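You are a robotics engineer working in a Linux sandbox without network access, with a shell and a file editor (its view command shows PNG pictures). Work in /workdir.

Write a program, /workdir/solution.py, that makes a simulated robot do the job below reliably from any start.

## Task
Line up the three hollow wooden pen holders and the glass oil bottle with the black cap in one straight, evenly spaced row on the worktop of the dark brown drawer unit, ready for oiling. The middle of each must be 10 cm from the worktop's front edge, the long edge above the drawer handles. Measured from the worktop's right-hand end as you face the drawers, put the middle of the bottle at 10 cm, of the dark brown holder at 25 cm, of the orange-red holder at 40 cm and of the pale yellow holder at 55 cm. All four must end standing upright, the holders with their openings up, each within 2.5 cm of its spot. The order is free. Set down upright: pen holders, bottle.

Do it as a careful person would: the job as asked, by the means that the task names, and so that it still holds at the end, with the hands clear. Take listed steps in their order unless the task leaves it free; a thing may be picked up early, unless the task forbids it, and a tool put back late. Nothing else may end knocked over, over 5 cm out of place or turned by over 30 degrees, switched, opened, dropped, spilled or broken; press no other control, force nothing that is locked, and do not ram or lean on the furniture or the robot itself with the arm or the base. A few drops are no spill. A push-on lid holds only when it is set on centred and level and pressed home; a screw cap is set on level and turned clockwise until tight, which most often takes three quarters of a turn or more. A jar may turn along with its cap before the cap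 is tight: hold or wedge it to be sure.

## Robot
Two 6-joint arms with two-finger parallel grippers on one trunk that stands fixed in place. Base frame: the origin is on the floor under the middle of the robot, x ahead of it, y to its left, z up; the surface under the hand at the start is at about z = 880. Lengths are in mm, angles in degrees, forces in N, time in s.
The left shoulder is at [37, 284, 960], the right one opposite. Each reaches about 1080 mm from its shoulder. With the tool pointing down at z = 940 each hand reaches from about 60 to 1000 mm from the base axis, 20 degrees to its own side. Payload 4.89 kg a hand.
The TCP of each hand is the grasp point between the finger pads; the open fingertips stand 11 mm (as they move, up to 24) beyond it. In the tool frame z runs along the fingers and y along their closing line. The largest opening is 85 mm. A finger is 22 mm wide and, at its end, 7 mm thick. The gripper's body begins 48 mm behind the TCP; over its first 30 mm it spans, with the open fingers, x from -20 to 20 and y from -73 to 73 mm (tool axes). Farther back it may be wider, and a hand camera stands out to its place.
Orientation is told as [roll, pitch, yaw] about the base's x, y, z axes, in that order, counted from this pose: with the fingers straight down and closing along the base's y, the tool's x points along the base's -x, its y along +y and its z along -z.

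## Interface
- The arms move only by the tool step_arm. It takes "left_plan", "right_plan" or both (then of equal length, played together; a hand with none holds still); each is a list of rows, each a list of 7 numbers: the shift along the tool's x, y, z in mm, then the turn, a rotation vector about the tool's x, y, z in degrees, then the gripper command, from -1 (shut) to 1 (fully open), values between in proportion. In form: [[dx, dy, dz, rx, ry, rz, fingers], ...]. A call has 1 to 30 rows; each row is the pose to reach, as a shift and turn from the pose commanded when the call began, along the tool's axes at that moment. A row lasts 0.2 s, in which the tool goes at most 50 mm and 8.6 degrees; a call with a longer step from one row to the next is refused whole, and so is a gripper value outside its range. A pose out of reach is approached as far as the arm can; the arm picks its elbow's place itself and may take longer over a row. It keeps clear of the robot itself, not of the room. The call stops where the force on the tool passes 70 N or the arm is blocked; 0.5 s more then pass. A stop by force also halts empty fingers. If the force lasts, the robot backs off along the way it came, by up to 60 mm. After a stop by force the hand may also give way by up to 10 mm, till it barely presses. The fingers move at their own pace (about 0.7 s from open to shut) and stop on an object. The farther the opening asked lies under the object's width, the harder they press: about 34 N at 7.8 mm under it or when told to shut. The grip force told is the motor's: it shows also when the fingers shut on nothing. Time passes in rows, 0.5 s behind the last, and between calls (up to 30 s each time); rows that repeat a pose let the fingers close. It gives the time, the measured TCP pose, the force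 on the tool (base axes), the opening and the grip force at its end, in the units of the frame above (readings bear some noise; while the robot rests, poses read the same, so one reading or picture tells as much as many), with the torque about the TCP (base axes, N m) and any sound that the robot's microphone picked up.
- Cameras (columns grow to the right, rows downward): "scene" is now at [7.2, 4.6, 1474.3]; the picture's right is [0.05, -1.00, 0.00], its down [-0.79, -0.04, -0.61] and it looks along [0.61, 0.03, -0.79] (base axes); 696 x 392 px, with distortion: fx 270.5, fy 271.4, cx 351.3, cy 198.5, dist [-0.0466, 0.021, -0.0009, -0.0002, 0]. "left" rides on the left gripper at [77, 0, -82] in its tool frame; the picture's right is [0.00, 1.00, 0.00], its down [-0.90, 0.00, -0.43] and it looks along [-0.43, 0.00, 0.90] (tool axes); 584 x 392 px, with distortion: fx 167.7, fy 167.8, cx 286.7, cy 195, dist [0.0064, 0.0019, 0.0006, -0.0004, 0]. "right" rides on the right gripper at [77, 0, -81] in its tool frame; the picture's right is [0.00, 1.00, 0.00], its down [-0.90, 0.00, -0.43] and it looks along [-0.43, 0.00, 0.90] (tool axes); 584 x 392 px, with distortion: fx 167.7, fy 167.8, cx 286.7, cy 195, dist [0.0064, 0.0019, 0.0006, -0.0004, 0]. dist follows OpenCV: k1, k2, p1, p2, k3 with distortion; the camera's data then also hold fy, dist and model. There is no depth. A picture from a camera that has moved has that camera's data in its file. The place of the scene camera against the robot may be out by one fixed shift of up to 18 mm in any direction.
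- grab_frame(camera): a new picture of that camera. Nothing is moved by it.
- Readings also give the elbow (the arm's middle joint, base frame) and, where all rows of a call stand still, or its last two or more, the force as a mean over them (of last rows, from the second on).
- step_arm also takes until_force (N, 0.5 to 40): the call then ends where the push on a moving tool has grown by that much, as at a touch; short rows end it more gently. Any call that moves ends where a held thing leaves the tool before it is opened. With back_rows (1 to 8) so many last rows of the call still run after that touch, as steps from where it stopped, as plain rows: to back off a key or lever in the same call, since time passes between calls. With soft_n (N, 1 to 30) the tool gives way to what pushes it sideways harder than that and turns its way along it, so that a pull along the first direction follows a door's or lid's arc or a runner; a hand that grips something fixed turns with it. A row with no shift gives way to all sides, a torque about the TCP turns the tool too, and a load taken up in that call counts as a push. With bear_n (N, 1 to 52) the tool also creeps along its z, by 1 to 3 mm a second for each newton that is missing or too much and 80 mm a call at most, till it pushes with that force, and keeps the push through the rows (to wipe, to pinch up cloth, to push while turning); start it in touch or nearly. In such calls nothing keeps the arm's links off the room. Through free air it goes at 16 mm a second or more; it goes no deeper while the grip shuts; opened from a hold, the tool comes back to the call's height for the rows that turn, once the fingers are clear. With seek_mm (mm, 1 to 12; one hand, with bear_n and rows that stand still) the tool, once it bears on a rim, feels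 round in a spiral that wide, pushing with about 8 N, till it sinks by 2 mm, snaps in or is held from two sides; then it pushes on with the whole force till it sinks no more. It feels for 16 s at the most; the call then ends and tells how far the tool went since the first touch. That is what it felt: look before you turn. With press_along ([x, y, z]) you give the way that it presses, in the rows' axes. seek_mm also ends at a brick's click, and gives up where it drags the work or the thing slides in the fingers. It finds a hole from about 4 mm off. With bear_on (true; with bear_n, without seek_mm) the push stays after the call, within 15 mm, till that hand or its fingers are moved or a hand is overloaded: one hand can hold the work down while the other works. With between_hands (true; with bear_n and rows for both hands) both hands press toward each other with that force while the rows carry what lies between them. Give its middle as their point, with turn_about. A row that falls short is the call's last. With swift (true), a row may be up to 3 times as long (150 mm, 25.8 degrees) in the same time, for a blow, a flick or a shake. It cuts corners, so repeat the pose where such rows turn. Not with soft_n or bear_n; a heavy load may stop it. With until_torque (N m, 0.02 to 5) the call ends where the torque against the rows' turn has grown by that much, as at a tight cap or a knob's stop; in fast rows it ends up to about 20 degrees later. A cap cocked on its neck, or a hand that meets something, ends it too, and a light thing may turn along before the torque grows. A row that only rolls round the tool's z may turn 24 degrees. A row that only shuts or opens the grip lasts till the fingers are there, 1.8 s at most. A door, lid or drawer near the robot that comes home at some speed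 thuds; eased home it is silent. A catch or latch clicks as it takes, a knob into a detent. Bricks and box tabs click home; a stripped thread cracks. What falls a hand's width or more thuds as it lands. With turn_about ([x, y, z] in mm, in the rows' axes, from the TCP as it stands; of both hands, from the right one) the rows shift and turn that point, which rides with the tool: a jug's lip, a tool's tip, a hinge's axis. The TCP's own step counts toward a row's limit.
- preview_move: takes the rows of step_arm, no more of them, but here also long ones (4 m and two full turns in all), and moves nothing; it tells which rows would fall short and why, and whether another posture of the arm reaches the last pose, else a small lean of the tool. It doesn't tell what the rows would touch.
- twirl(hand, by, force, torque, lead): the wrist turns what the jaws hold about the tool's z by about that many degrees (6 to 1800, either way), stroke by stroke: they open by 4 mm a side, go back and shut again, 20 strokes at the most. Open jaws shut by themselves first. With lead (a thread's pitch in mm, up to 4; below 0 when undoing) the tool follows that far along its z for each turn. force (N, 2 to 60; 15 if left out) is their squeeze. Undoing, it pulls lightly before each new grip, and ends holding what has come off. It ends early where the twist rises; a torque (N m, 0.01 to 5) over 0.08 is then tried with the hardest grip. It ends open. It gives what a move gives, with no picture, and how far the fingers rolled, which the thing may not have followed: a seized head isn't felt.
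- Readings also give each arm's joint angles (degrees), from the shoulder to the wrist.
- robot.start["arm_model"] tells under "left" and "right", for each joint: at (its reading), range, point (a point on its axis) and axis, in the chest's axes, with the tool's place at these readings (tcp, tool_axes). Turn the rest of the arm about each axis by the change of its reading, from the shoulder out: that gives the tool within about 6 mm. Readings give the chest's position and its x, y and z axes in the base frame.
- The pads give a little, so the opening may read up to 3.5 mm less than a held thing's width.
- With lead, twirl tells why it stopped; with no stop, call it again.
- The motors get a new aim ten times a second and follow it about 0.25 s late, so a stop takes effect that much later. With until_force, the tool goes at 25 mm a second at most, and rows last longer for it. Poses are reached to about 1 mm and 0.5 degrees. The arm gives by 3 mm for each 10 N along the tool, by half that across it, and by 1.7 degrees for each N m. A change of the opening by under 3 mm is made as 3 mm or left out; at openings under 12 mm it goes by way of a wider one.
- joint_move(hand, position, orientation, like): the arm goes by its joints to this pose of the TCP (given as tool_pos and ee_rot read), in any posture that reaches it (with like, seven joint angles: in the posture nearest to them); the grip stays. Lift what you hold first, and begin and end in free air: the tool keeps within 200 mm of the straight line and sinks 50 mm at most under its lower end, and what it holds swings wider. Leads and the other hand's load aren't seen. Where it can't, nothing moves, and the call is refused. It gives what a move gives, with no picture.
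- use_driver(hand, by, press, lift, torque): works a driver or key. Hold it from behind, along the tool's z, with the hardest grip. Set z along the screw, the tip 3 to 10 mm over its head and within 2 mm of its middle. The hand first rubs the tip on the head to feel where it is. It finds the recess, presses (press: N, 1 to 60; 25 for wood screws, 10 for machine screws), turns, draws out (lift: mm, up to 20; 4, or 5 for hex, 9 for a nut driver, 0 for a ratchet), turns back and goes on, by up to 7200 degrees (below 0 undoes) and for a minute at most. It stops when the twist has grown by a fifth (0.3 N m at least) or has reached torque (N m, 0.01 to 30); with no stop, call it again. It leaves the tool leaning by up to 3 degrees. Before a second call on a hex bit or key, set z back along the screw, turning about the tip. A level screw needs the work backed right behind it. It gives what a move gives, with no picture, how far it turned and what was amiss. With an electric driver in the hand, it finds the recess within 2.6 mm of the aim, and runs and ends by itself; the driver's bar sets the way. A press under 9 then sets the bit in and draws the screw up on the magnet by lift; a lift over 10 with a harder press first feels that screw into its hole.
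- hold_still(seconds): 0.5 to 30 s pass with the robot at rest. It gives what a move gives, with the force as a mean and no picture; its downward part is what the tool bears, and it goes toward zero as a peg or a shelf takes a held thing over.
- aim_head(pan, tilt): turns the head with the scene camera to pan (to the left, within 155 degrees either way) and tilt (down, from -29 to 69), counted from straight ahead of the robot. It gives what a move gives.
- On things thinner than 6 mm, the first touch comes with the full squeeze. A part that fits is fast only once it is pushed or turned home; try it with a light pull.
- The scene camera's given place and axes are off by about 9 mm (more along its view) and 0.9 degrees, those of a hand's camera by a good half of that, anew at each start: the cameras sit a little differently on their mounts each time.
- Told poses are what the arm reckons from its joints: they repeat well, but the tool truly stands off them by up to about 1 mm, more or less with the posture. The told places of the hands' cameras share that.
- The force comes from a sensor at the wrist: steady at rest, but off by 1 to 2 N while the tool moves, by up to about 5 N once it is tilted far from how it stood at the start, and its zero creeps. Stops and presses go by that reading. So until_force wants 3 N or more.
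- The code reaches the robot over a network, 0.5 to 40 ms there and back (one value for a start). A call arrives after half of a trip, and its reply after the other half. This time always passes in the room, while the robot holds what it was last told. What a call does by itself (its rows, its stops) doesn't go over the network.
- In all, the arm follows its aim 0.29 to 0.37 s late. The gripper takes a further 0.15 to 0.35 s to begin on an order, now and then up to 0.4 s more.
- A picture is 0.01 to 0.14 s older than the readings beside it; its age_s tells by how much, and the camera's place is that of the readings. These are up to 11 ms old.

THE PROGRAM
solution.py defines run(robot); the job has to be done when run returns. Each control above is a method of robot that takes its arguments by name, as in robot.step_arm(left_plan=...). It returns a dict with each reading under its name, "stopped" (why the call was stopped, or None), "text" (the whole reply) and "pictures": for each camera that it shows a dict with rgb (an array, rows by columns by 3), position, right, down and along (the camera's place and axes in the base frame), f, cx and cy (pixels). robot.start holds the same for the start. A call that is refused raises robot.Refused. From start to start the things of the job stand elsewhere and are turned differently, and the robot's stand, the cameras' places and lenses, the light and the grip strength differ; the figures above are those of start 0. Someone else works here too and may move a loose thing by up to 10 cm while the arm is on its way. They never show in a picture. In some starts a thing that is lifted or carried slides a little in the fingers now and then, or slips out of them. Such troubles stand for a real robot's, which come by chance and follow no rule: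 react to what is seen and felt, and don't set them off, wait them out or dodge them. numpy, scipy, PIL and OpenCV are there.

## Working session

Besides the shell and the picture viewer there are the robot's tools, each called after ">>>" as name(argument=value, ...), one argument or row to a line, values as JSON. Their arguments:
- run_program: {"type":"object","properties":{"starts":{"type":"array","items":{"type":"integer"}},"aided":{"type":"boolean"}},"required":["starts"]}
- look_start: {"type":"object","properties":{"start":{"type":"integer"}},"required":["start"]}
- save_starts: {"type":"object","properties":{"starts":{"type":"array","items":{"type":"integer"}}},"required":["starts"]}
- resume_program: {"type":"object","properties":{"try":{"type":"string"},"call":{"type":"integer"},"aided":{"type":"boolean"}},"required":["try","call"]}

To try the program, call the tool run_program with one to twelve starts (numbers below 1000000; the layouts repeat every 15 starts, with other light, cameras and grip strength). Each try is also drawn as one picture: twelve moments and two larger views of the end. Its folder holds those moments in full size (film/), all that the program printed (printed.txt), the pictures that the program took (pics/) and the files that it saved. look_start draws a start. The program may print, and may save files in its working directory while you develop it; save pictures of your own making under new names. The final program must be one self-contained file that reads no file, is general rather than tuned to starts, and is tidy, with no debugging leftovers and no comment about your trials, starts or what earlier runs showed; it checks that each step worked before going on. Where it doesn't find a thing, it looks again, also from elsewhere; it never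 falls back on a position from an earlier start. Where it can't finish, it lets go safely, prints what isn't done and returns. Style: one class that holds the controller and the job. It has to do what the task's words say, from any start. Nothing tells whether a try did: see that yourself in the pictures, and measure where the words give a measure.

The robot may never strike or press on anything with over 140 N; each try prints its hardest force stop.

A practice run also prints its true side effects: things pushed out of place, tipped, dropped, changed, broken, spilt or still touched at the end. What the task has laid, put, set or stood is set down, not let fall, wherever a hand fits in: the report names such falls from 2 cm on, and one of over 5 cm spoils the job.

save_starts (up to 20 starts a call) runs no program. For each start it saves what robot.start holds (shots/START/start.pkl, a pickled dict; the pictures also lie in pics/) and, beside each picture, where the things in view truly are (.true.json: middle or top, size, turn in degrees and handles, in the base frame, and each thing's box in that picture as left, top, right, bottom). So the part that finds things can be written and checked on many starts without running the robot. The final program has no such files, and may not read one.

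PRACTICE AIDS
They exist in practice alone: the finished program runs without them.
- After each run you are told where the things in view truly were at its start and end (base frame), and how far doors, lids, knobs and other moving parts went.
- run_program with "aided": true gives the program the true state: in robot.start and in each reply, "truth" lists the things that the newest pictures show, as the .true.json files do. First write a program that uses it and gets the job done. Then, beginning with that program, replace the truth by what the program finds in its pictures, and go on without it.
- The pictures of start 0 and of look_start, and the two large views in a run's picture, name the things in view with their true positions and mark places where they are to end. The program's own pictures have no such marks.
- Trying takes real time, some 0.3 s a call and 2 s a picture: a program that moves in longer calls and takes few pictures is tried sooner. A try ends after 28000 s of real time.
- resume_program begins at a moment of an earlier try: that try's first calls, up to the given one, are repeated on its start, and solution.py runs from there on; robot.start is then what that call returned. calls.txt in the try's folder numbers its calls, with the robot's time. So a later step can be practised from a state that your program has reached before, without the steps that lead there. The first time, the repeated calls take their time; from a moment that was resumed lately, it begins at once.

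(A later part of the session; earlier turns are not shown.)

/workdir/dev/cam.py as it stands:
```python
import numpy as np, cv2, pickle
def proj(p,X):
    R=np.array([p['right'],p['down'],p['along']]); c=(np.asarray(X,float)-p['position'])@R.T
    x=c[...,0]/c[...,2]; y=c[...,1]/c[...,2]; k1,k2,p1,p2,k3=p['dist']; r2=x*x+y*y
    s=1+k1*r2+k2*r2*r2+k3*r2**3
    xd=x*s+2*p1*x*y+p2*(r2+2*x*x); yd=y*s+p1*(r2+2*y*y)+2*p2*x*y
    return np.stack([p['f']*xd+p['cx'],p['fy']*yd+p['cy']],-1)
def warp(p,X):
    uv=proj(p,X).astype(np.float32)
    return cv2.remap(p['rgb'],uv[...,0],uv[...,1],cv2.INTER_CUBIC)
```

```bash
cd /workdir; d=$(ls -d runs/*_start0 | tail -1); echo $d; sed 's/ q \[.*//; s/None \[\]//' $d/printed.txt | cut -c1-220
```

```text
runs/003_start0
go left [ 350  420 1250] err [ 0.1 -0.5 -0.3] 0.28  t 2.4 F [0.1, -0.2, 0.3] T [0.05, 0.03, -0.04] w 85.1 0.0
=== tilt 0
go right [ 564 -137 1080] err [-0.5 -0.3  0.3] 0.14  t 3.7 F [0.1, -0.1, 0.1] T [0.03, 0.01, 0.0] w 44.4 0.2
go right [ 564. -172. 1024.] err [ 0.7  0.6 -0.1] 0.1  t 4.8 F [0.1, -0.2, 0.1] T [0.04, 0.0, 0.02] w 44.4 0.0
go right [ 564. -172.  974.] err [0.4 0.2 0.2] 0.0  t 7.5 F [0.0, -0.4, 0.3] T [0.08, 0.0, 0.02] w 44.4 0.1
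    cherry ([564.0, -137.0, 931.0], 0, 135.0)
go right [ 564. -172.  974.] err [-0.1 -0.1  1.2] 0.8  t 9.7 F [-0.2, 1.5, 3.5] T [0.44, 0.11, 0.01] w 10.4 33.4
    cherry ([563.0, -138.0, 932.0], 1, 138.0)
[-0.4, 1.2, 3.3]
go right [ 564. -172.  992.] err [-0.3  0.  -1.6] 1.0  t 11.8 F [-0.2, 0.2, -1.5] T [-0.06, -0.04, -0.01] w 10.4 33.5
    cherry ([563.0, -139.0, 946.0], 4, 138.0)
[-0.2, 0.2, -1.9]
go right [ 504. -132.  992.] err [ 0.1 -0.6  0.1] 0.37  t 14.4 F [0.3, -0.2, -1.9] T [0.02, 0.01, 0.0] w 10.4 33.5
    cherry ([492.0, -101.0, 948.0], 3, 158.0)
go right [ 564. -172.  992.] err [-0.4  0.1 -0.3] 0.22  t 15.9 F [0.0, -0.3, -1.4] T [-0.01, -0.01, -0.01] w 10.4 33.8
    cherry ([563.0, -138.0, 947.0], 3, 138.0)
go right [ 564. -172.  968.] err [ 0.1 -0.2  8.9] 0.22 stopped in row 11 (right hand): the force on the tool changed by as much as was asked; the commanded pose now lies on the row's line, as far along as the tool got []
    cherry ([563.0, -139.0, 933.0], 3, 138.0)
go right [ 564. -172.  977.] err [0. 0. 0.] 0.0  t 19.9 F [0.0, -0.2, 0.0] T [0.06, 0.0, 0.0] w 44.8 0.0
    cherry ([563.0, -138.0, 931.0], 0, 137.0)
go right [ 564. -172. 1034.] err [0.  1.  0.1] 0.33  t 21.2 F [0.0, 0.2, -0.2] T [-0.03, 0.02, -0.03] w 44.8 0.1
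    cherry ([563.0, -138.0, 931.0], 0, 137.0)
=== tilt 15
go right [ 564 -137 1080] err [-0.3  0.3  0.2] 0.28  t 22.3 F [0.5, -0.5, -0.2] T [0.07, 0.07, 0.04] w 44.8 0.1
go right [ 561. -173. 1024.] err [-0.2 -0.2 -0.5] 0.36  t 23.4 F [0.6, -0.5, 0.2] T [0.07, 0.1, 0.04] w 44.8 0.0
go right [ 561. -173.  974.] err [0.8 0.  0.4] 0.16  t 26.1 F [0.5, -0.5, 0.6] T [0.07, 0.09, 0.05] w 44.4 0.1
    cherry ([563.0, -138.0, 931.0], 0, 137.0)
go right [ 561. -173.  974.] err [ 0.1  0.3 -0.2] 0.49  t 27.7 F [0.8, 0.3, 1.3] T [0.27, 0.08, 0.01] w 11.5 34.3
    cherry ([565.0, -139.0, 931.0], 0, 136.0)
[0.9, 0.2, 1.8]
go right [ 561. -173.  992.] err [-0.   0.1 -0.5] 0.69  t 29.8 F [0.5, -0.5, -1.8] T [0.01, 0.06, 0.02] w 11.5 33.6
    cherry ([564.0, -140.0, 948.0], 2, 137.0)
[0.4, -0.4, -1.6]
go right [ 501. -133.  992.] err [-0.5 -0.5  0.6] 0.38  t 32.6 F [0.5, -0.5, -2.0] T [0.04, 0.06, 0.06] w 11.5 33.7
    cherry ([493.0, -101.0, 950.0], 1, 157.0)
go right [ 561. -173.  992.] err [-0.  -0.2 -0.1] 0.27  t 34.1 F [0.5, -0.4, -1.5] T [-0.01, 0.05, 0.05] w 11.5 33.5
    cherry ([565.0, -140.0, 949.0], 2, 136.0)
go right [ 561. -173.  968.] err [0.4 0.7 6.9] 0.33 stopped in row 11 (right hand): the force on the tool changed by as much as was asked; the commanded pose now lies on the row's line, as far along as the tool got [] t 
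    cherry ([565.0, -139.0, 932.0], 1, 137.0)
go right [ 562. -172.  975.] err [ 0.  -0.1  0. ] 0.5  t 38.4 F [1.1, -0.4, 0.5] T [0.05, 0.15, 0.04] w 43.7 0.0
    cherry ([565.0, -139.0, 931.0], 0, 136.0)
go right [ 561. -173. 1034.] err [-0.4 -0.3  0.4] 0.27  t 39.7 F [0.3, -0.3, 0.2] T [0.03, 0.05, 0.02] w 43.7 0.2
    cherry ([565.0, -139.0, 931.0], 0, 136.0)
=== tilt 25
go right [ 564 -137 1080] err [ 0.4  0.1 -0.3] 0.3  t 40.8 F [1.0, -1.0, 0.0] T [0.13, 0.13, 0.11] w 43.7 0.0
go right [ 562. -174. 1026.] err [ 0.1  0.1 -0.1] 0.46  t 41.9 F [1.4, -0.5, 0.8] T [0.06, 0.24, 0.09] w 43.7 0.1
go right [ 562. -174.  976.] err [0.2 0.  0.3] 0.24  t 44.6 F [0.8, -0.3, 0.5] T [0.05, 0.12, 0.06] w 43.7 0.0
    cherry ([565.0, -139.0, 931.0], 0, 136.0)
go right [ 562. -174.  976.] err [0.1 0.3 0.9] 0.29  t 46.2 F [1.0, -0.1, 2.5] T [0.4, 0.18, 0.11] w 12.9 33.3
    cherry ([567.0, -140.0, 932.0], 1, 133.0)
[0.7, 0.0, 3.2]
go right [ 562. -174.  994.] err [ 0.2 -0.3 -1. ] 0.42  t 48.4 F [1.1, -0.3, -1.1] T [-0.02, 0.19, 0.05] w 12.6 33.9
    cherry ([567.0, -142.0, 946.0], 2, 133.0)
[1.4, -0.2, -1.7]
go right [ 502. -134.  994.] err [-0.9 -0.9  0.2] 0.15  t 50.9 F [1.1, -0.7, -1.3] T [0.04, 0.16, 0.1] w 12.6 34.0
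    cherry ([495.0, -102.0, 948.0], 2, 153.0)
go right [ 562. -174.  994.] err [ 0.8  0.9 -0.2] 0.52  t 52.4 F [1.1, -0.7, -0.8] T [0.03, 0.19, 0.08] w 12.6 33.5
    cherry ([567.0, -140.0, 948.0], 2, 134.0)
go right [ 562. -174.  970.] err [-0.   0.2  8.1] 0.34 stopped in row 11 (right hand): the force on the tool changed by as much as was asked; the commanded pose now lies on the row's line, as far along as the tool got []
    cherry ([567.0, -141.0, 932.0], 1, 133.0)
go right [ 562. -174.  978.] err [0.  0.1 0. ] 0.47  t 56.6 F [0.8, -0.5, 0.6] T [0.05, 0.14, 0.09] w 44.4 0.1
    cherry ([567.0, -141.0, 931.0], 0, 131.0)
go right [ 562. -174. 1036.] err [ 0.2  0.3 -0.4] 0.28  t 57.9 F [1.1, -0.8, 0.5] T [0.08, 0.19, 0.09] w 44.4 0.1
    cherry ([567.0, -141.0, 931.0], 0, 131.0)
=== tilt 35
go right [ 564 -137 1080] err [ 0.  -0.8  1.1] 0.34  t 59.0 F [1.8, -0.9, 0.8] T [0.09, 0.29, 0.13] w 44.4 0.0
go right [ 564. -176. 1028.] err [ 0.6  0.7 -0.4] 0.32  t 60.1 F [1.5, -1.0, 0.3] T [0.11, 0.22, 0.16] w 44.4 0.0
go right [ 564. -176.  978.] err [-0.1  0.  -0.2] 0.32  t 62.8 F [1.5, -0.9, 0.4] T [0.09, 0.23, 0.15] w 44.4 0.1
    cherry ([567.0, -141.0, 931.0], 0, 131.0)
go right [ 564. -176.  978.] err [-0.2  0.1 -0.1] 0.4  t 64.4 F [1.4, -0.5, 1.7] T [0.19, 0.27, 0.12] w 13.3 33.8
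    cherry ([567.0, -143.0, 931.0], 0, 129.0)
[1.6, -0.3, 1.4]
go right [ 564. -176.  996.] err [-0.5 -0.5  0.1] 0.39  t 66.5 F [1.6, -0.4, -1.4] T [0.01, 0.23, 0.08] w 13.3 33.7
    cherry ([567.0, -145.0, 949.0], 2, 130.0)
[1.6, -0.6, -1.4]
go right [ 504. -136.  996.] err [ 0.9  0.  -0.1] 0.53  t 69.1 F [1.5, -0.9, -1.6] T [0.07, 0.17, 0.17] w 13.3 33.7
    cherry ([498.0, -104.0, 948.0], 2, 149.0)
go right [ 564. -176.  996.] err [ 0.1  0.3 -0.6] 0.36  t 70.6 F [1.2, -0.8, -1.7] T [0.02, 0.16, 0.12] w 13.3 33.2
    cherry ([568.0, -144.0, 948.0], 2, 129.0)
go right [ 564. -176.  972.] err [0.5 0.3 7.5] 0.33 stopped in row 11 (right hand): the force on the tool changed by as much as was asked; the commanded pose now lies on the row's line, as far along as the tool got [] t 
    cherry ([568.0, -144.0, 932.0], 2, 129.0)
go right [ 564. -176.  980.] err [0. 0. 0.] 0.0  t 74.6 F [1.3, -0.7, 0.1] T [0.06, 0.18, 0.1] w 44.4 0.1
    cherry ([568.0, -144.0, 931.0], 0, 129.0)
go right [ 564. -176. 1038.] err [-0.8  0.3 -0.1] 0.35  t 75.9 F [1.4, -1.2, -0.2] T [0.13, 0.17, 0.14] w 44.4 0.0
    cherry ([568.0, -144.0, 931.0], 0, 129.0)
=== tilt 45
go right [ 564 -137 1080] err [0.1 0.2 0.1] 0.3  t 77.0 F [2.1, -1.2, 0.3] T [0.1, 0.27, 0.19] w 44.4 0.0
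go right [ 564. -179. 1030.] err [-0.3  0.5  0.7] 0.34  t 78.1 F [2.1, -0.8, 0.8] T [0.08, 0.34, 0.17] w 44.4 0.1
go right [ 564. -179.  980.] err [-0.3 -0.3 -0.8] 0.48  t 81.0 F [1.7, -1.1, 0.2] T [0.09, 0.23, 0.19] w 44.4 0.1
    cherry ([568.0, -144.0, 931.0], 0, 129.0)
go right [ 564. -179.  980.] err [ 0.7 -0.5  0.2] 0.42  t 82.7 F [1.8, -0.9, 2.4] T [0.2, 0.29, 0.16] w 14.1 34.2
    cherry ([569.0, -147.0, 931.0], 0, 128.0)
[1.7, -0.7, 2.4]
go right [ 564. -179.  998.] err [-0.   0.8 -0.3] 0.14  t 84.8 F [2.0, -0.8, -1.1] T [0.03, 0.27, 0.14] w 13.7 33.8
    cherry ([568.0, -147.0, 948.0], 1, 128.0)
[2.3, -0.7, -0.9]
go right [ 504. -139.  998.] err [-0.2 -0.9 -0.3] 0.44  t 87.3 F [2.0, -1.4, -1.6] T [0.09, 0.21, 0.29] w 13.7 34.1
    cherry ([497.0, -109.0, 948.0], 2, 148.0)
go right [ 564. -179.  998.] err [0.1 0.3 0.2] 0.32  t 88.8 F [2.3, -0.4, -1.0] T [-0.02, 0.32, 0.12] w 13.7 34.0
    cherry ([568.0, -147.0, 948.0], 1, 129.0)
go right [ 564. -179.  974.] err [-0.3  0.2  7.6] 0.37 stopped in row 12 (right hand): the force on the tool changed by as much as was asked; the commanded pose now lies on the row's line, as far along as the tool got []
    cherry ([568.0, -147.0, 932.0], 1, 128.0)
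go right [ 564. -179.  982.] err [-0.1  0.   0. ] 0.14  t 93.2 F [2.0, -1.2, 0.6] T [0.08, 0.29, 0.19] w 44.0 0.0
    cherry ([568.0, -147.0, 931.0], 0, 126.0)
go right [ 564. -179. 1040.] err [-0.   0.3 -0.2] 0.34  t 94.5 F [2.0, -2.1, 0.4] T [0.19, 0.26, 0.28] w 44.0 0.0
    cherry ([568.0, -147.0, 931.0], 0, 126.0)
go right [ 564 -137 1150] err [-0.3 -0.1  0.2] 0.35  t 95.8 F [1.6, -0.8, 0.0] T [0.08, 0.19, 0.11] w 44.0 0.0
=== bottle 30
go right [ 780 -151 1110] err [ 0.  -0.7 -1.1] 0.41  t 97.9 F [1.1, -0.9, 0.1] T [0.08, 0.17, 0.12] w 69.9 0.1
go right [ 840. -151. 1078.] err [-0.4  0.8  0.2] 0.36  t 99.0 F [0.8, -0.7, 1.0] T [0.07, 0.17, 0.11] w 69.9 0.1
go right [ 840. -151. 1038.] err [ 0.9 -0.3  0.3] 0.35  t 101.5 F [1.1, -0.8, 0.5] T [0.07, 0.21, 0.11] w 69.9 0.1
    bottle ([843.0, -151.0, 959.0], 0, 62.0)
    lid ([843.0, -151.0, 1033.0], 0, 62.0)
go right [ 840. -151. 1038.] err [-0.1  0.   0.5] 0.45  t 103.2 F [1.6, -1.0, 0.0] T [0.06, 0.15, 0.1] w 29.2 33.5
    bottle ([843.0, -151.0, 959.0], 0, 62.0)
    lid ([843.0, -151.0, 1034.0], 0, 62.0)
[1.4, -1.0, 0.7]
go right [ 840. -151. 1053.] err [ 0.  -0.1 -1. ] 0.22  t 105.3 F [1.3, -1.1, -2.6] T [0.12, 0.18, 0.11] w 29.2 34.2
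    bottle ([843.0, -151.0, 973.0], 0, 62.0)
    lid ([843.0, -151.0, 1047.0], 0, 62.0)
[1.4, -0.9, -2.6]
go right [ 790. -131. 1053.] err [-0.5  0.2  0.4] 0.32  t 107.6 F [1.9, -0.8, -1.9] T [0.1, 0.32, 0.1] w 29.2 33.5
    bottle ([793.0, -131.0, 974.0], 1, 62.0)
    lid ([793.0, -131.0, 1049.0], 1, 62.0)
go right [ 790. -131. 1032.] err [ 0.5 -0.1  6.3] 0.2 stopped in row 11 (right hand): the force on the tool changed by as much as was asked; the commanded pose now lies on the row's line, as far along as the tool got [] 
    bottle ([794.0, -131.0, 959.0], 0, 62.0)
    lid ([794.0, -131.0, 1034.0], 0, 62.0)
go right [ 790. -131. 1038.] err [0.1 0.1 0.2] 0.32  t 111.7 F [0.8, -0.8, 0.4] T [0.09, 0.16, 0.11] w 70.3 0.1
    bottle ([794.0, -132.0, 959.0], 0, 62.0)
    lid ([794.0, -132.0, 1033.0], 0, 62.0)
go right [ 790. -131. 1098.] err [-0.5 -0.1 -0.2] 0.37  t 113.0 F [1.5, -0.8, -0.2] T [0.07, 0.18, 0.07] w 70.3 0.0
    bottle ([794.0, -132.0, 959.0], 0, 62.0)
    lid ([794.0, -132.0, 1033.0], 0, 62.0)
=== bottle 45
go right [ 780 -151 1110] err [ 0.  -0.4  0.1] 0.49  t 114.2 F [1.9, -0.7, -0.1] T [0.06, 0.23, 0.15] w 70.3 0.1
go right [ 790. -132. 1077.] err [-0.4  0.1 -0. ] 0.49  t 115.1 F [1.8, -1.0, 0.3] T [0.09, 0.25, 0.17] w 70.3 0.0
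go right [ 790. -132. 1037.] err [-0.2  0.3 -0.1] 0.36  t 117.4 F [1.9, -0.8, 0.3] T [0.06, 0.26, 0.18] w 70.3 0.1
    bottle ([794.0, -132.0, 959.0], 0, 62.0)
    lid ([794.0, -132.0, 1033.0], 0, 62.0)
go right [ 790. -132. 1037.] err [ 0.7 -0.2 -0. ] 0.28  t 119.0 F [1.7, -0.6, 0.8] T [0.06, 0.27, 0.19] w 29.2 33.7
    bottle ([794.0, -132.0, 959.0], 0, 62.0)
    lid ([794.0, -132.0, 1034.0], 0, 62.0)
[1.6, -0.6, 0.6]
go right [ 790. -132. 1052.] err [-0.7 -0.4  0.1] 0.4  t 121.1 F [2.0, -1.0, -2.5] T [0.08, 0.24, 0.17] w 29.2 33.8
    bottle ([792.0, -132.0, 974.0], 0, 62.0)
    lid ([792.0, -132.0, 1049.0], 0, 62.0)
[1.8, -1.2, -2.4]
go right [ 740. -112. 1052.] err [0.6 0.4 0.1] 0.29  t 123.5 F [1.9, -1.2, -2.2] T [0.12, 0.3, 0.19] w 29.2 33.4
    bottle ([743.0, -112.0, 974.0], 0, 62.0)
    lid ([744.0, -112.0, 1049.0], 0, 62.0)
go right [ 740. -112. 1031.] err [ 0.  -0.1  6. ] 0.29 stopped in row 11 (right hand): the force on the tool changed by as much as was asked; the commanded pose now lies on the row's line, as far along as the tool got []
    bottle ([743.0, -112.0, 959.0], 0, 62.0)
    lid ([743.0, -112.0, 1034.0], 0, 62.0)
go right [ 740. -112. 1037.] err [ 0.  -0.1  0.4] 0.41  t 128.4 F [1.9, -1.2, 0.8] T [0.09, 0.32, 0.2] w 70.7 0.1
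    bottle ([742.0, -112.0, 959.0], 0, 62.0)
    lid ([742.0, -112.0, 1033.0], 0, 62.0)
go right [ 740. -112. 1097.] err [ 0.4 -0.1 -0. ] 0.25  t 129.7 F [2.4, -0.9, 0.6] T [0.06, 0.35, 0.14] w 70.7 0.0
    bottle ([742.0, -112.0, 959.0], 0, 62.0)
    lid ([742.0, -112.0, 1033.0], 0, 62.0)
```

>>> save_starts(
  starts=[20,21,22,23,24,25,26,27,28,29,30,31,32,33,34,35,36,37,38,39],
)

```text
shots/20: start.pkl, pics/000_scene.true.json, pics/000_right.true.json, pics/000_left.true.json
shots/21: start.pkl, pics/000_scene.true.json, pics/000_right.true.json, pics/000_left.true.json
shots/22: start.pkl, pics/000_scene.true.json, pics/000_right.true.json, pics/000_left.true.json
shots/23: start.pkl, pics/000_scene.true.json, pics/000_right.true.json, pics/000_left.true.json
shots/24: start.pkl, pics/000_scene.true.json, pics/000_right.true.json, pics/000_left.true.json
shots/25: start.pkl, pics/000_scene.true.json, pics/000_right.true.json, pics/000_left.true.json
shots/26: start.pkl, pics/000_scene.true.json, pics/000_right.true.json, pics/000_left.true.json
shots/27: start.pkl, pics/000_scene.true.json, pics/000_right.true.json, pics/000_left.true.json
shots/28: start.pkl, pics/000_scene.true.json, pics/000_right.true.json, pics/000_left.true.json
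shots/29: start.pkl, pics/000_scene.true.json, pics/000_right.true.json, pics/000_left.true.json
shots/30: start.pkl, pics/000_scene.true.json, pics/000_right.true.json, pics/000_left.true.json
shots/31: start.pkl, pics/000_scene.true.json, pics/000_right.true.json, pics/000_left.true.json
shots/32: start.pkl, pics/000_scene.true.json, pics/000_right.true.json, pics/000_left.true.json
shots/33: start.pkl, pics/000_scene.true.json, pics/000_right.true.json, pics/000_left.true.json
shots/34: start.pkl, pics/000_scene.true.json, pics/000_right.true.json, pics/000_left.true.json
shots/35: start.pkl, pics/000_scene.true.json, pics/000_right.true.json, pics/000_left.true.json
shots/36: start.pkl, pics/000_scene.true.json, pics/000_right.true.json, pics/000_left.true.json
shots/37: start.pkl, pics/000_scene.true.json, pics/000_right.true.json, pics/000_left.true.json
shots/38: start.pkl, pics/000_scene.true.json, pics/000_right.true.json, pics/000_left.true.json
shots/39: start.pkl, pics/000_scene.true.json, pics/000_right.true.json, pics/000_left.true.json
```

>>> save_starts(
  starts=[40,41,42,43,44,45,46,47,48,49,50,51,52,53,54,55,56,57,58,59],
)

```text
shots/40: start.pkl, pics/000_scene.true.json, pics/000_right.true.json, pics/000_left.true.json
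shots/41: start.pkl, pics/000_scene.true.json, pics/000_right.true.json, pics/000_left.true.json
shots/42: start.pkl, pics/000_scene.true.json, pics/000_right.true.json, pics/000_left.true.json
shots/43: start.pkl, pics/000_scene.true.json, pics/000_right.true.json, pics/000_left.true.json
shots/44: start.pkl, pics/000_scene.true.json, pics/000_right.true.json, pics/000_left.true.json
shots/45: start.pkl, pics/000_scene.true.json, pics/000_right.true.json, pics/000_left.true.json
shots/46: start.pkl, pics/000_scene.true.json, pics/000_right.true.json, pics/000_left.true.json
shots/47: start.pkl, pics/000_scene.true.json, pics/000_right.true.json, pics/000_left.true.json
shots/48: start.pkl, pics/000_scene.true.json, pics/000_right.true.json, pics/000_left.true.json
shots/49: start.pkl, pics/000_scene.true.json, pics/000_right.true.json, pics/000_left.true.json
shots/50: start.pkl, pics/000_scene.true.json, pics/000_right.true.json, pics/000_left.true.json
shots/51: start.pkl, pics/000_scene.true.json, pics/000_right.true.json, pics/000_left.true.json
shots/52: start.pkl, pics/000_scene.true.json, pics/000_right.true.json, pics/000_left.true.json
shots/53: start.pkl, pics/000_scene.true.json, pics/000_right.true.json, pics/000_left.true.json
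shots/54: start.pkl, pics/000_scene.true.json, pics/000_right.true.json, pics/000_left.true.json
shots/55: start.pkl, pics/000_scene.true.json, pics/000_right.true.json, pics/000_left.true.json
shots/56: start.pkl, pics/000_scene.true.json, pics/000_right.true.json, pics/000_left.true.json
shots/57: start.pkl, pics/000_scene.true.json, pics/000_right.true.json, pics/000_left.true.json
shots/58: start.pkl, pics/000_scene.true.json, pics/000_right.true.json, pics/000_left.true.json
shots/59: start.pkl, pics/000_scene.true.json, pics/000_right.true.json, pics/000_left.true.json
```

```bash
cd /workdir/dev; cat > data.py <<'E'
import pickle, json, numpy as np, glob
KEY={'walnut':'brown','cherry':'red','maple':'yellow','bottle':'bottle','worktop':'top'}
def key(n):
    for k,v in KEY.items():
        if k in n: return v
LAY={}
for f in glob.glob('/workdir/shots/*/pics/*.true.json'):
    i=int(f.split('/')[3])
    for t in json.load(open(f))['things']:
        k=key(t['name'])
        if k: LAY.setdefault(i%15,{})[k]=np.array(t.get('centre',t.get('top')))
def start(i): return pickle.load(open(f'/workdir/shots/{i}/start.pkl','rb'))
U=np.array([1,1.])/2**.5; V=np.array([1,-1.])/2**.5
def corner(i): return LAY[i%15]['top'][:2]-496*U-280*V
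if __name__=='__main__':
    for i in range(15):
        L=LAY[i]
        if 'top' not in L: print(i,'no top'); continue
        c=corner(i); print(i,c.round(),{k:np.round([(L[k][:2]-c)@U,(L[k][:2]-c)@V]).tolist() for k in('bottle','brown','red','yellow')})
    import collections
    print(collections.Counter((tuple(start(i)['left_ee_rot']),tuple(start(i)['right_ee_rot'])) for i in range(60)))
    print(collections.Counter(str({c:p['rgb'].shape for c,p in start(i)['pictures'].items()}) for i in range(60)))
    P=np.array([start(i)['left_tool_pos']+start(i)['right_tool_pos']+start(i)['head pan, tilt']+[start(i)['pictures']['scene']['f']] for i in range(60)]); print(P.min(0),P.max(0))
E
python3 data.py
cat > t1.py <<'E'
from cam import *; from data import *
rows=[]
for i in range(0,60,5):
    p=start(i+ (i//15))['pictures']['scene']
    y,x=np.meshgrid(np.arange(900,-800,-7.),np.arange(1600,100,-7.))
    im=warp(p,np.stack([x,y,880+0*x],-1))
    L=np.log(cv2.GaussianBlur(im.astype(np.float32),(0,0),1)+4)
    ch=np.clip((L[...,0]-L[...,2])*255,0,255).astype(np.uint8)
    rows.append(np.hstack([im[:,:,::-1],cv2.applyColorMap(ch,cv2.COLORMAP_JET)]))
cv2.imwrite('a.png',np.vstack([np.hstack(rows[k:k+3]) for k in range(0,12,3)]))
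E
python3 t1.py
```

```text
0 [297. -79.] {'bottle': [335.0, 437.0], 'brown': [577.0, 250.0], 'red': [147.0, 230.0], 'yellow': [427.0, 240.0]}
1 [297. -79.] {'bottle': [277.0, 465.0], 'brown': [545.0, 314.0], 'red': [116.0, 294.0], 'yellow': [396.0, 304.0]}
2 [261. -44.] {'bottle': [73.0, 331.0], 'brown': [546.0, 221.0], 'red': [116.0, 202.0], 'yellow': [396.0, 211.0]}
3 no top
4 [332. -44.] {'bottle': [47.0, 459.0], 'brown': [546.0, 346.0], 'red': [116.0, 326.0], 'yellow': [396.0, 336.0]}
5 [297. -79.] {'bottle': [285.0, 356.0], 'brown': [545.0, 300.0], 'red': [116.0, 280.0], 'yellow': [396.0, 290.0]}
6 [261. -44.] {'bottle': [157.0, 332.0], 'brown': [629.0, 250.0], 'red': [199.0, 231.0], 'yellow': [479.0, 240.0]}
7 [332. -44.] {'bottle': [169.0, 439.0], 'brown': [545.0, 304.0], 'red': [116.0, 284.0], 'yellow': [396.0, 294.0]}
8 [367. -79.] {'bottle': [169.0, 389.0], 'brown': [580.0, 251.0], 'red': [150.0, 231.0], 'yellow': [430.0, 240.0]}
9 [297. -79.] {'bottle': [200.0, 337.0], 'brown': [517.0, 250.0], 'red': [87.0, 230.0], 'yellow': [367.0, 240.0]}
10 no top
11 [297.  -9.] {'bottle': [308.0, 434.0], 'brown': [518.0, 250.0], 'red': [88.0, 230.0], 'yellow': [368.0, 240.0]}
12 [261. -44.] {'bottle': [139.0, 363.0], 'brown': [546.0, 221.0], 'red': [116.0, 202.0], 'yellow': [396.0, 211.0]}
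13 [261. -44.] {'bottle': [292.0, 310.0], 'brown': [579.0, 250.0], 'red': [150.0, 231.0], 'yellow': [430.0, 240.0]}
14 [297. -79.] {'bottle': [382.0, 503.0], 'brown': [545.0, 291.0], 'red': [116.0, 272.0], 'yellow': [396.0, 281.0]}
Counter({((0.0, 0.0, 0.0), (0.0, 0.0, 0.0)): 19, ((0.0, 0.1, 0.0), (0.0, 0.0, 0.0)): 4, ((0.0, 0.0, 0.0), (0.0, 0.1, 0.0)): 3, ((-0.1, 0.0, 0.0), (0.0, 0.0, 0.0)): 2, ((0.0, 0.0, 0.0), (0.1, 0.0, 0.0)): 2, ((-0.1, 0.0, 0.1), (0.0, 0.0, 0.0)): 2, ((0.0, -0.1, 0.0), (0.0, 0.0, 0.0)): 2, ((0.0, 0.0, -0.1), (0.0, 0.0, 0.0)): 1, ((0.0, 0.0, 0.0), (0.1, 0.1, 0.0)): 1, ((0.0, 0.0, 0.0), (-0.1, 0.0, 0.0)): 1, ((0.0, 0.1, 0.1), (0.0, -0.1, 0.0)): 1, ((0.1, 0.0, 0.0), (0.0, 0.0, -0.1)): 1, ((0.0, 0.0, 0.1), (0.0, 0.0, 0.0)): 1, ((0.0, 0.0, 0.0), (0.1, -0.1, 0.1)): 1, ((0.0, 0.0, -0.1), (0.0, 0.0, -0.1)): 1, ((0.0, 0.0, 0.0), (0.0, -0.1, -0.1)): 1, ((0.0, 0.0, 0.0), (0.0, -0.1, 0.0)): 1, ((0.0, 0.1, 0.1), (0.0, 0.0, 0.0)): 1, ((0.0, -0.1, 0.1), (0.0, 0.0, 0.0)): 1, ((0.0, 0.1, 0.0), (0.0, -0.1, 0.0)): 1, ((0.0, -0.1, 0.0), (0.0, 0.1, 0.1)): 1, ((0.1, 0.2, 0.0), (0.0, -0.1, 0.0)): 1, ((0.0, 0.0, 0.0), (0.1, 0.0, -0.1)): 1, ((0.0, -0.1, 0.0), (0.0, 0.0, -0.1)): 1, ((-0.1, 0.1, 0.1), (0.0, -0.1, 0.0)): 1, ((0.0, -0.1, 0.1), (0.0, -0.1, 0.0)): 1, ((-0.1, 0.1, 0.0), (0.1, 0.0, -0.1)): 1, ((0.0, 0.0, 0.0), (0.2, 0.0, -0.2)): 1, ((0.1, 0.1, 0.0), (0.0, 0.0, 0.0)): 1, ((-0.1, -0.1, 0.1), (0.0, -0.1, 0.0)): 1, ((0.0, -0.1, -0.1), (0.0, 0.0, 0.0)): 1, ((0.0, 0.0, 0.3), (0.0, 0.0, 0.0)): 1, ((-0.1, 0.0, 0.1), (-0.1, -0.1, -0.1)): 1})
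Counter({"{'scene': (392, 696, 3), 'right': (392, 584, 3), 'left': (392, 584, 3)}": 60})
[ 468.7  175.2 1101.6  444.5 -291.  1103.3  -19.9   39.6  243.2] [ 643.9  388.5 1210.3  632.1 -102.5 1210.     9.3   54.5  335.8]
```

View /workdir/dev/a.png

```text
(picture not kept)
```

```bash
cd /workdir/dev; ls . ../runs; cat >> data.py <<'E'
E
sed -i "s|^def start(i)|LAY[3].setdefault('top',np.array([810.5,109.4,880])); LAY[10].setdefault('top',np.array([881.,109.,880]))\ndef start(i)|" data.py
cat > t2.py <<'E'
from cam import *; from data import *
import time
LEN,DEP=992,560
def find(p,top=880):
    R=np.array([p['right'],p['down'],p['along']])
    L=np.log(cv2.GaussianBlur(p['rgb'].astype(np.float32),(0,0),1)+4)
    feat=np.dstack([L[...,0]-L[...,2],L[...,0]])
    step=8.
    g=np.arange(-1000,1001,step); A,B=np.meshgrid(g,g)
    c0=p['position'][:2]+700*p['along'][:2]/np.linalg.norm(p['along'][:2])
    best=[]
    nl,nd=int(round(LEN/step)),int(round(DEP/step))
    for yaw in np.arange(0,180,2.):
        u=np.array([np.cos(np.radians(yaw)),np.sin(np.radians(yaw))]); v=np.array([u[1],-u[0]])
        X=np.dstack([c0[0]+A*u[0]+B*v[0],c0[1]+A*u[1]+B*v[1],top+0*A])
        uv=proj(p,X).astype(np.float32)
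        uv[((X-p['position'])@R[2])<100]=-10
        im=cv2.remap(feat,uv[...,0],uv[...,1],cv2.INTER_LINEAR,borderValue=(np.nan,)*2)
        def st(ax):
            d=np.nan_to_num(np.roll(im,-2,ax)-np.roll(im,2,ax))
            return (np.tanh(d[...,0]/.1)+np.tanh(d[...,1]/.25))/2
        gv=cv2.blur(st(0),(nl,1),anchor=(0,0)); gu=cv2.blur(st(1),(1,nd),anchor=(0,0))
        sides=np.array([gv[:-nd,:-nl],-gv[nd:,:-nl],gu[:-nd,:-nl],-gu[:-nd,nl:]])
        S=sides.mean(0)
        r,c=np.unravel_index(S.argmax(),S.shape)
        best.append((S[r,c],yaw,c0+(g[c]+LEN/2)*u+(g[r]+DEP/2)*v,sides[:,r,c]))
    best.sort(key=lambda b:-b[0])
    other=[b for b in best if abs(b[1]-best[0][1])>20][0]
    return best[0],other
for i in range(60):
    p=start(i)['pictures']['scene']; t=time.time()
    b,o=find(p)
    print(i,round(b[0],2),b[1],(b[2]-LAY[i%15]['top'][:2]).round(),b[3].round(2),'other',round(o[0],2),o[1],round(time.time()-t,2))
E
python3 t2.py
```

```text
.:
a.png
b.png
base.py
cam.py
data.py
m0.png
m1.png
m2.png
m2.py
mont.py
prof.py
t1.py

../runs:
002_start0
003_start0
0 0.61 44.0 [-32.   3.] [0.63 0.66 0.9  0.23] other 0.35 134.0 1.08
1 0.61 46.0 [22.  4.] [0.4  0.66 0.89 0.49] other 0.34 138.0 0.98
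2 0.61 46.0 [-25.   1.] [0.64 0.78 0.92 0.09] other 0.36 136.0 1.02
3 0.68 46.0 [-11. -15.] [0.7  0.56 0.92 0.54] other 0.35 136.0 1.05
4 0.66 46.0 [-22.  24.] [0.6  0.62 0.92 0.51] other 0.32 138.0 1.21
5 0.74 44.0 [-1.  5.] [0.71 0.8  0.92 0.54] other 0.35 134.0 1.45
6 0.71 46.0 [-27. -15.] [0.67 0.75 0.9  0.52] other 0.37 136.0 1.07
7 0.6 46.0 [-10.   3.] [0.4  0.62 0.9  0.47] other 0.34 136.0 1.04
8 0.45 44.0 [19. -0.] [0.07 0.71 0.92 0.11] other 0.36 134.0 1.31
9 0.47 48.0 [-12.  10.] [0.52 0.27 0.91 0.19] other 0.35 136.0 1.37
10 0.65 46.0 [-8. 11.] [0.57 0.64 0.92 0.49] other 0.37 132.0 1.14
11 0.4 44.0 [  4. -11.] [0.68 0.02 0.89 0.02] other 0.35 134.0 1.22
12 0.66 46.0 [-34. -10.] [0.66 0.65 0.93 0.39] other 0.35 136.0 1.1
13 0.58 46.0 [ 2. 26.] [0.6  0.63 0.88 0.22] other 0.37 136.0 1.06
14 0.66 46.0 [ 4. 15.] [0.52 0.72 0.91 0.47] other 0.34 136.0 1.02
15 0.62 44.0 [-6. -1.] [0.42 0.72 0.88 0.44] other 0.33 136.0 1.04
16 0.59 44.0 [-15. -19.] [0.46 0.69 0.91 0.28] other 0.34 136.0 1.09
17 0.72 46.0 [-36.  -8.] [0.71 0.74 0.92 0.53] other 0.35 136.0 1.11
18 0.69 46.0 [-24.  12.] [0.75 0.84 0.89 0.28] other 0.37 136.0 1.08
19 0.49 46.0 [-33.  57.] [0.35 0.68 0.88 0.05] other 0.31 136.0 0.95
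20 0.45 46.0 [-10.   3.] [ 0.75 -0.    0.93  0.12] other 0.38 136.0 1.25
21 0.63 46.0 [-19.  14.] [0.71 0.81 0.92 0.1 ] other 0.37 136.0 1.26
22 0.47 46.0 [8. 4.] [0.47 0.35 0.9  0.18] other 0.35 136.0 1.09
23 0.51 46.0 [13.  3.] [0.28 0.57 0.93 0.27] other 0.35 136.0 1.32
24 0.61 46.0 [-15.  11.] [0.47 0.72 0.93 0.32] other 0.35 136.0 1.44
25 0.46 46.0 [-5. 17.] [0.44 0.41 0.93 0.08] other 0.35 136.0 1.04
26 0.56 46.0 [ -4. -16.] [0.45 0.52 0.92 0.36] other 0.38 136.0 1.05
27 0.74 44.0 [-8.  7.] [0.72 0.73 0.9  0.62] other 0.34 136.0 1.19
28 0.66 44.0 [-29.  15.] [0.66 0.74 0.9  0.36] other 0.35 134.0 1.6
29 0.61 46.0 [-17.  20.] [0.66 0.51 0.87 0.38] other 0.33 136.0 1.14
30 0.66 44.0 [-1.  2.] [0.61 0.6  0.92 0.49] other 0.34 134.0 1.01
31 0.59 44.0 [  1. -17.] [0.44 0.62 0.91 0.37] other 0.32 136.0 1.22
32 0.64 44.0 [ 7. -5.] [0.5  0.68 0.89 0.5 ] other 0.35 134.0 1.04
33 0.72 46.0 [-7. 21.] [0.71 0.73 0.92 0.51] other 0.36 136.0 1.14
34 0.53 46.0 [-3. 15.] [0.6  0.35 0.91 0.25] other 0.33 136.0 1.44
35 0.56 46.0 [8. 3.] [0.38 0.6  0.88 0.38] other 0.34 136.0 1.42
36 0.76 46.0 [-26.  10.] [0.69 0.84 0.94 0.57] other 0.37 136.0 1.04
37 0.65 46.0 [-27.  25.] [0.71 0.65 0.93 0.32] other 0.34 136.0 1.11
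38 0.59 46.0 [-9. 22.] [0.41 0.72 0.93 0.28] other 0.35 136.0 1.19
39 0.54 46.0 [-15. -19.] [0.53 0.5  0.9  0.22] other 0.31 136.0 1.06
40 0.6 44.0 [1. 3.] [0.65 0.42 0.91 0.43] other 0.31 134.0 1.52
41 0.53 44.0 [-55.   4.] [0.53 0.61 0.86 0.1 ] other 0.36 136.0 1.32
42 0.64 46.0 [-34.  -2.] [0.7  0.49 0.89 0.49] other 0.35 136.0 1.07
43 0.74 46.0 [-19.  -4.] [0.75 0.81 0.88 0.5 ] other 0.38 136.0 1.14
44 0.56 44.0 [-13.   8.] [0.52 0.51 0.92 0.27] other 0.34 136.0 1.11
45 0.72 44.0 [-38.   6.] [0.7  0.69 0.91 0.59] other 0.36 134.0 1.07
46 0.57 46.0 [-42.  -9.] [0.63 0.71 0.93 0.  ] other 0.34 136.0 1.26
47 0.7 46.0 [-12.  -5.] [0.57 0.81 0.89 0.54] other 0.37 136.0 1.12
48 0.7 46.0 [ 5. 15.] [0.71 0.66 0.92 0.5 ] other 0.37 136.0 1.25
49 0.53 44.0 [ 7. -4.] [0.28 0.63 0.83 0.39] other 0.31 136.0 1.4
50 0.64 46.0 [-1. 32.] [0.66 0.56 0.87 0.47] other 0.35 134.0 1.21
51 0.74 46.0 [-21.  -4.] [0.73 0.63 0.93 0.65] other 0.35 136.0 1.31
52 0.59 44.0 [8. 0.] [0.44 0.71 0.84 0.37] other 0.32 136.0 1.07
53 0.6 46.0 [-2. 23.] [0.5  0.6  0.91 0.38] other 0.33 136.0 1.14
54 0.67 46.0 [-20.   4.] [0.67 0.51 0.9  0.59] other 0.35 136.0 1.6
55 0.52 46.0 [ 25. -10.] [0.39 0.51 0.92 0.26] other 0.33 136.0 1.1
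56 0.62 46.0 [ 1. 10.] [0.65 0.5  0.93 0.39] other 0.36 136.0 1.37
57 0.68 44.0 [-20.   6.] [0.58 0.77 0.91 0.47] other 0.35 134.0 1.04
58 0.74 46.0 [-14.   0.] [0.6  0.78 0.92 0.66] other 0.37 136.0 1.24
59 0.62 46.0 [-45.   5.] [0.72 0.73 0.89 0.15] other 0.34 136.0 1.19/workdir/dev/t2.py:16: RuntimeWarning: overflow encountered in cast
  uv=proj(p,X).astype(np.float32)
```

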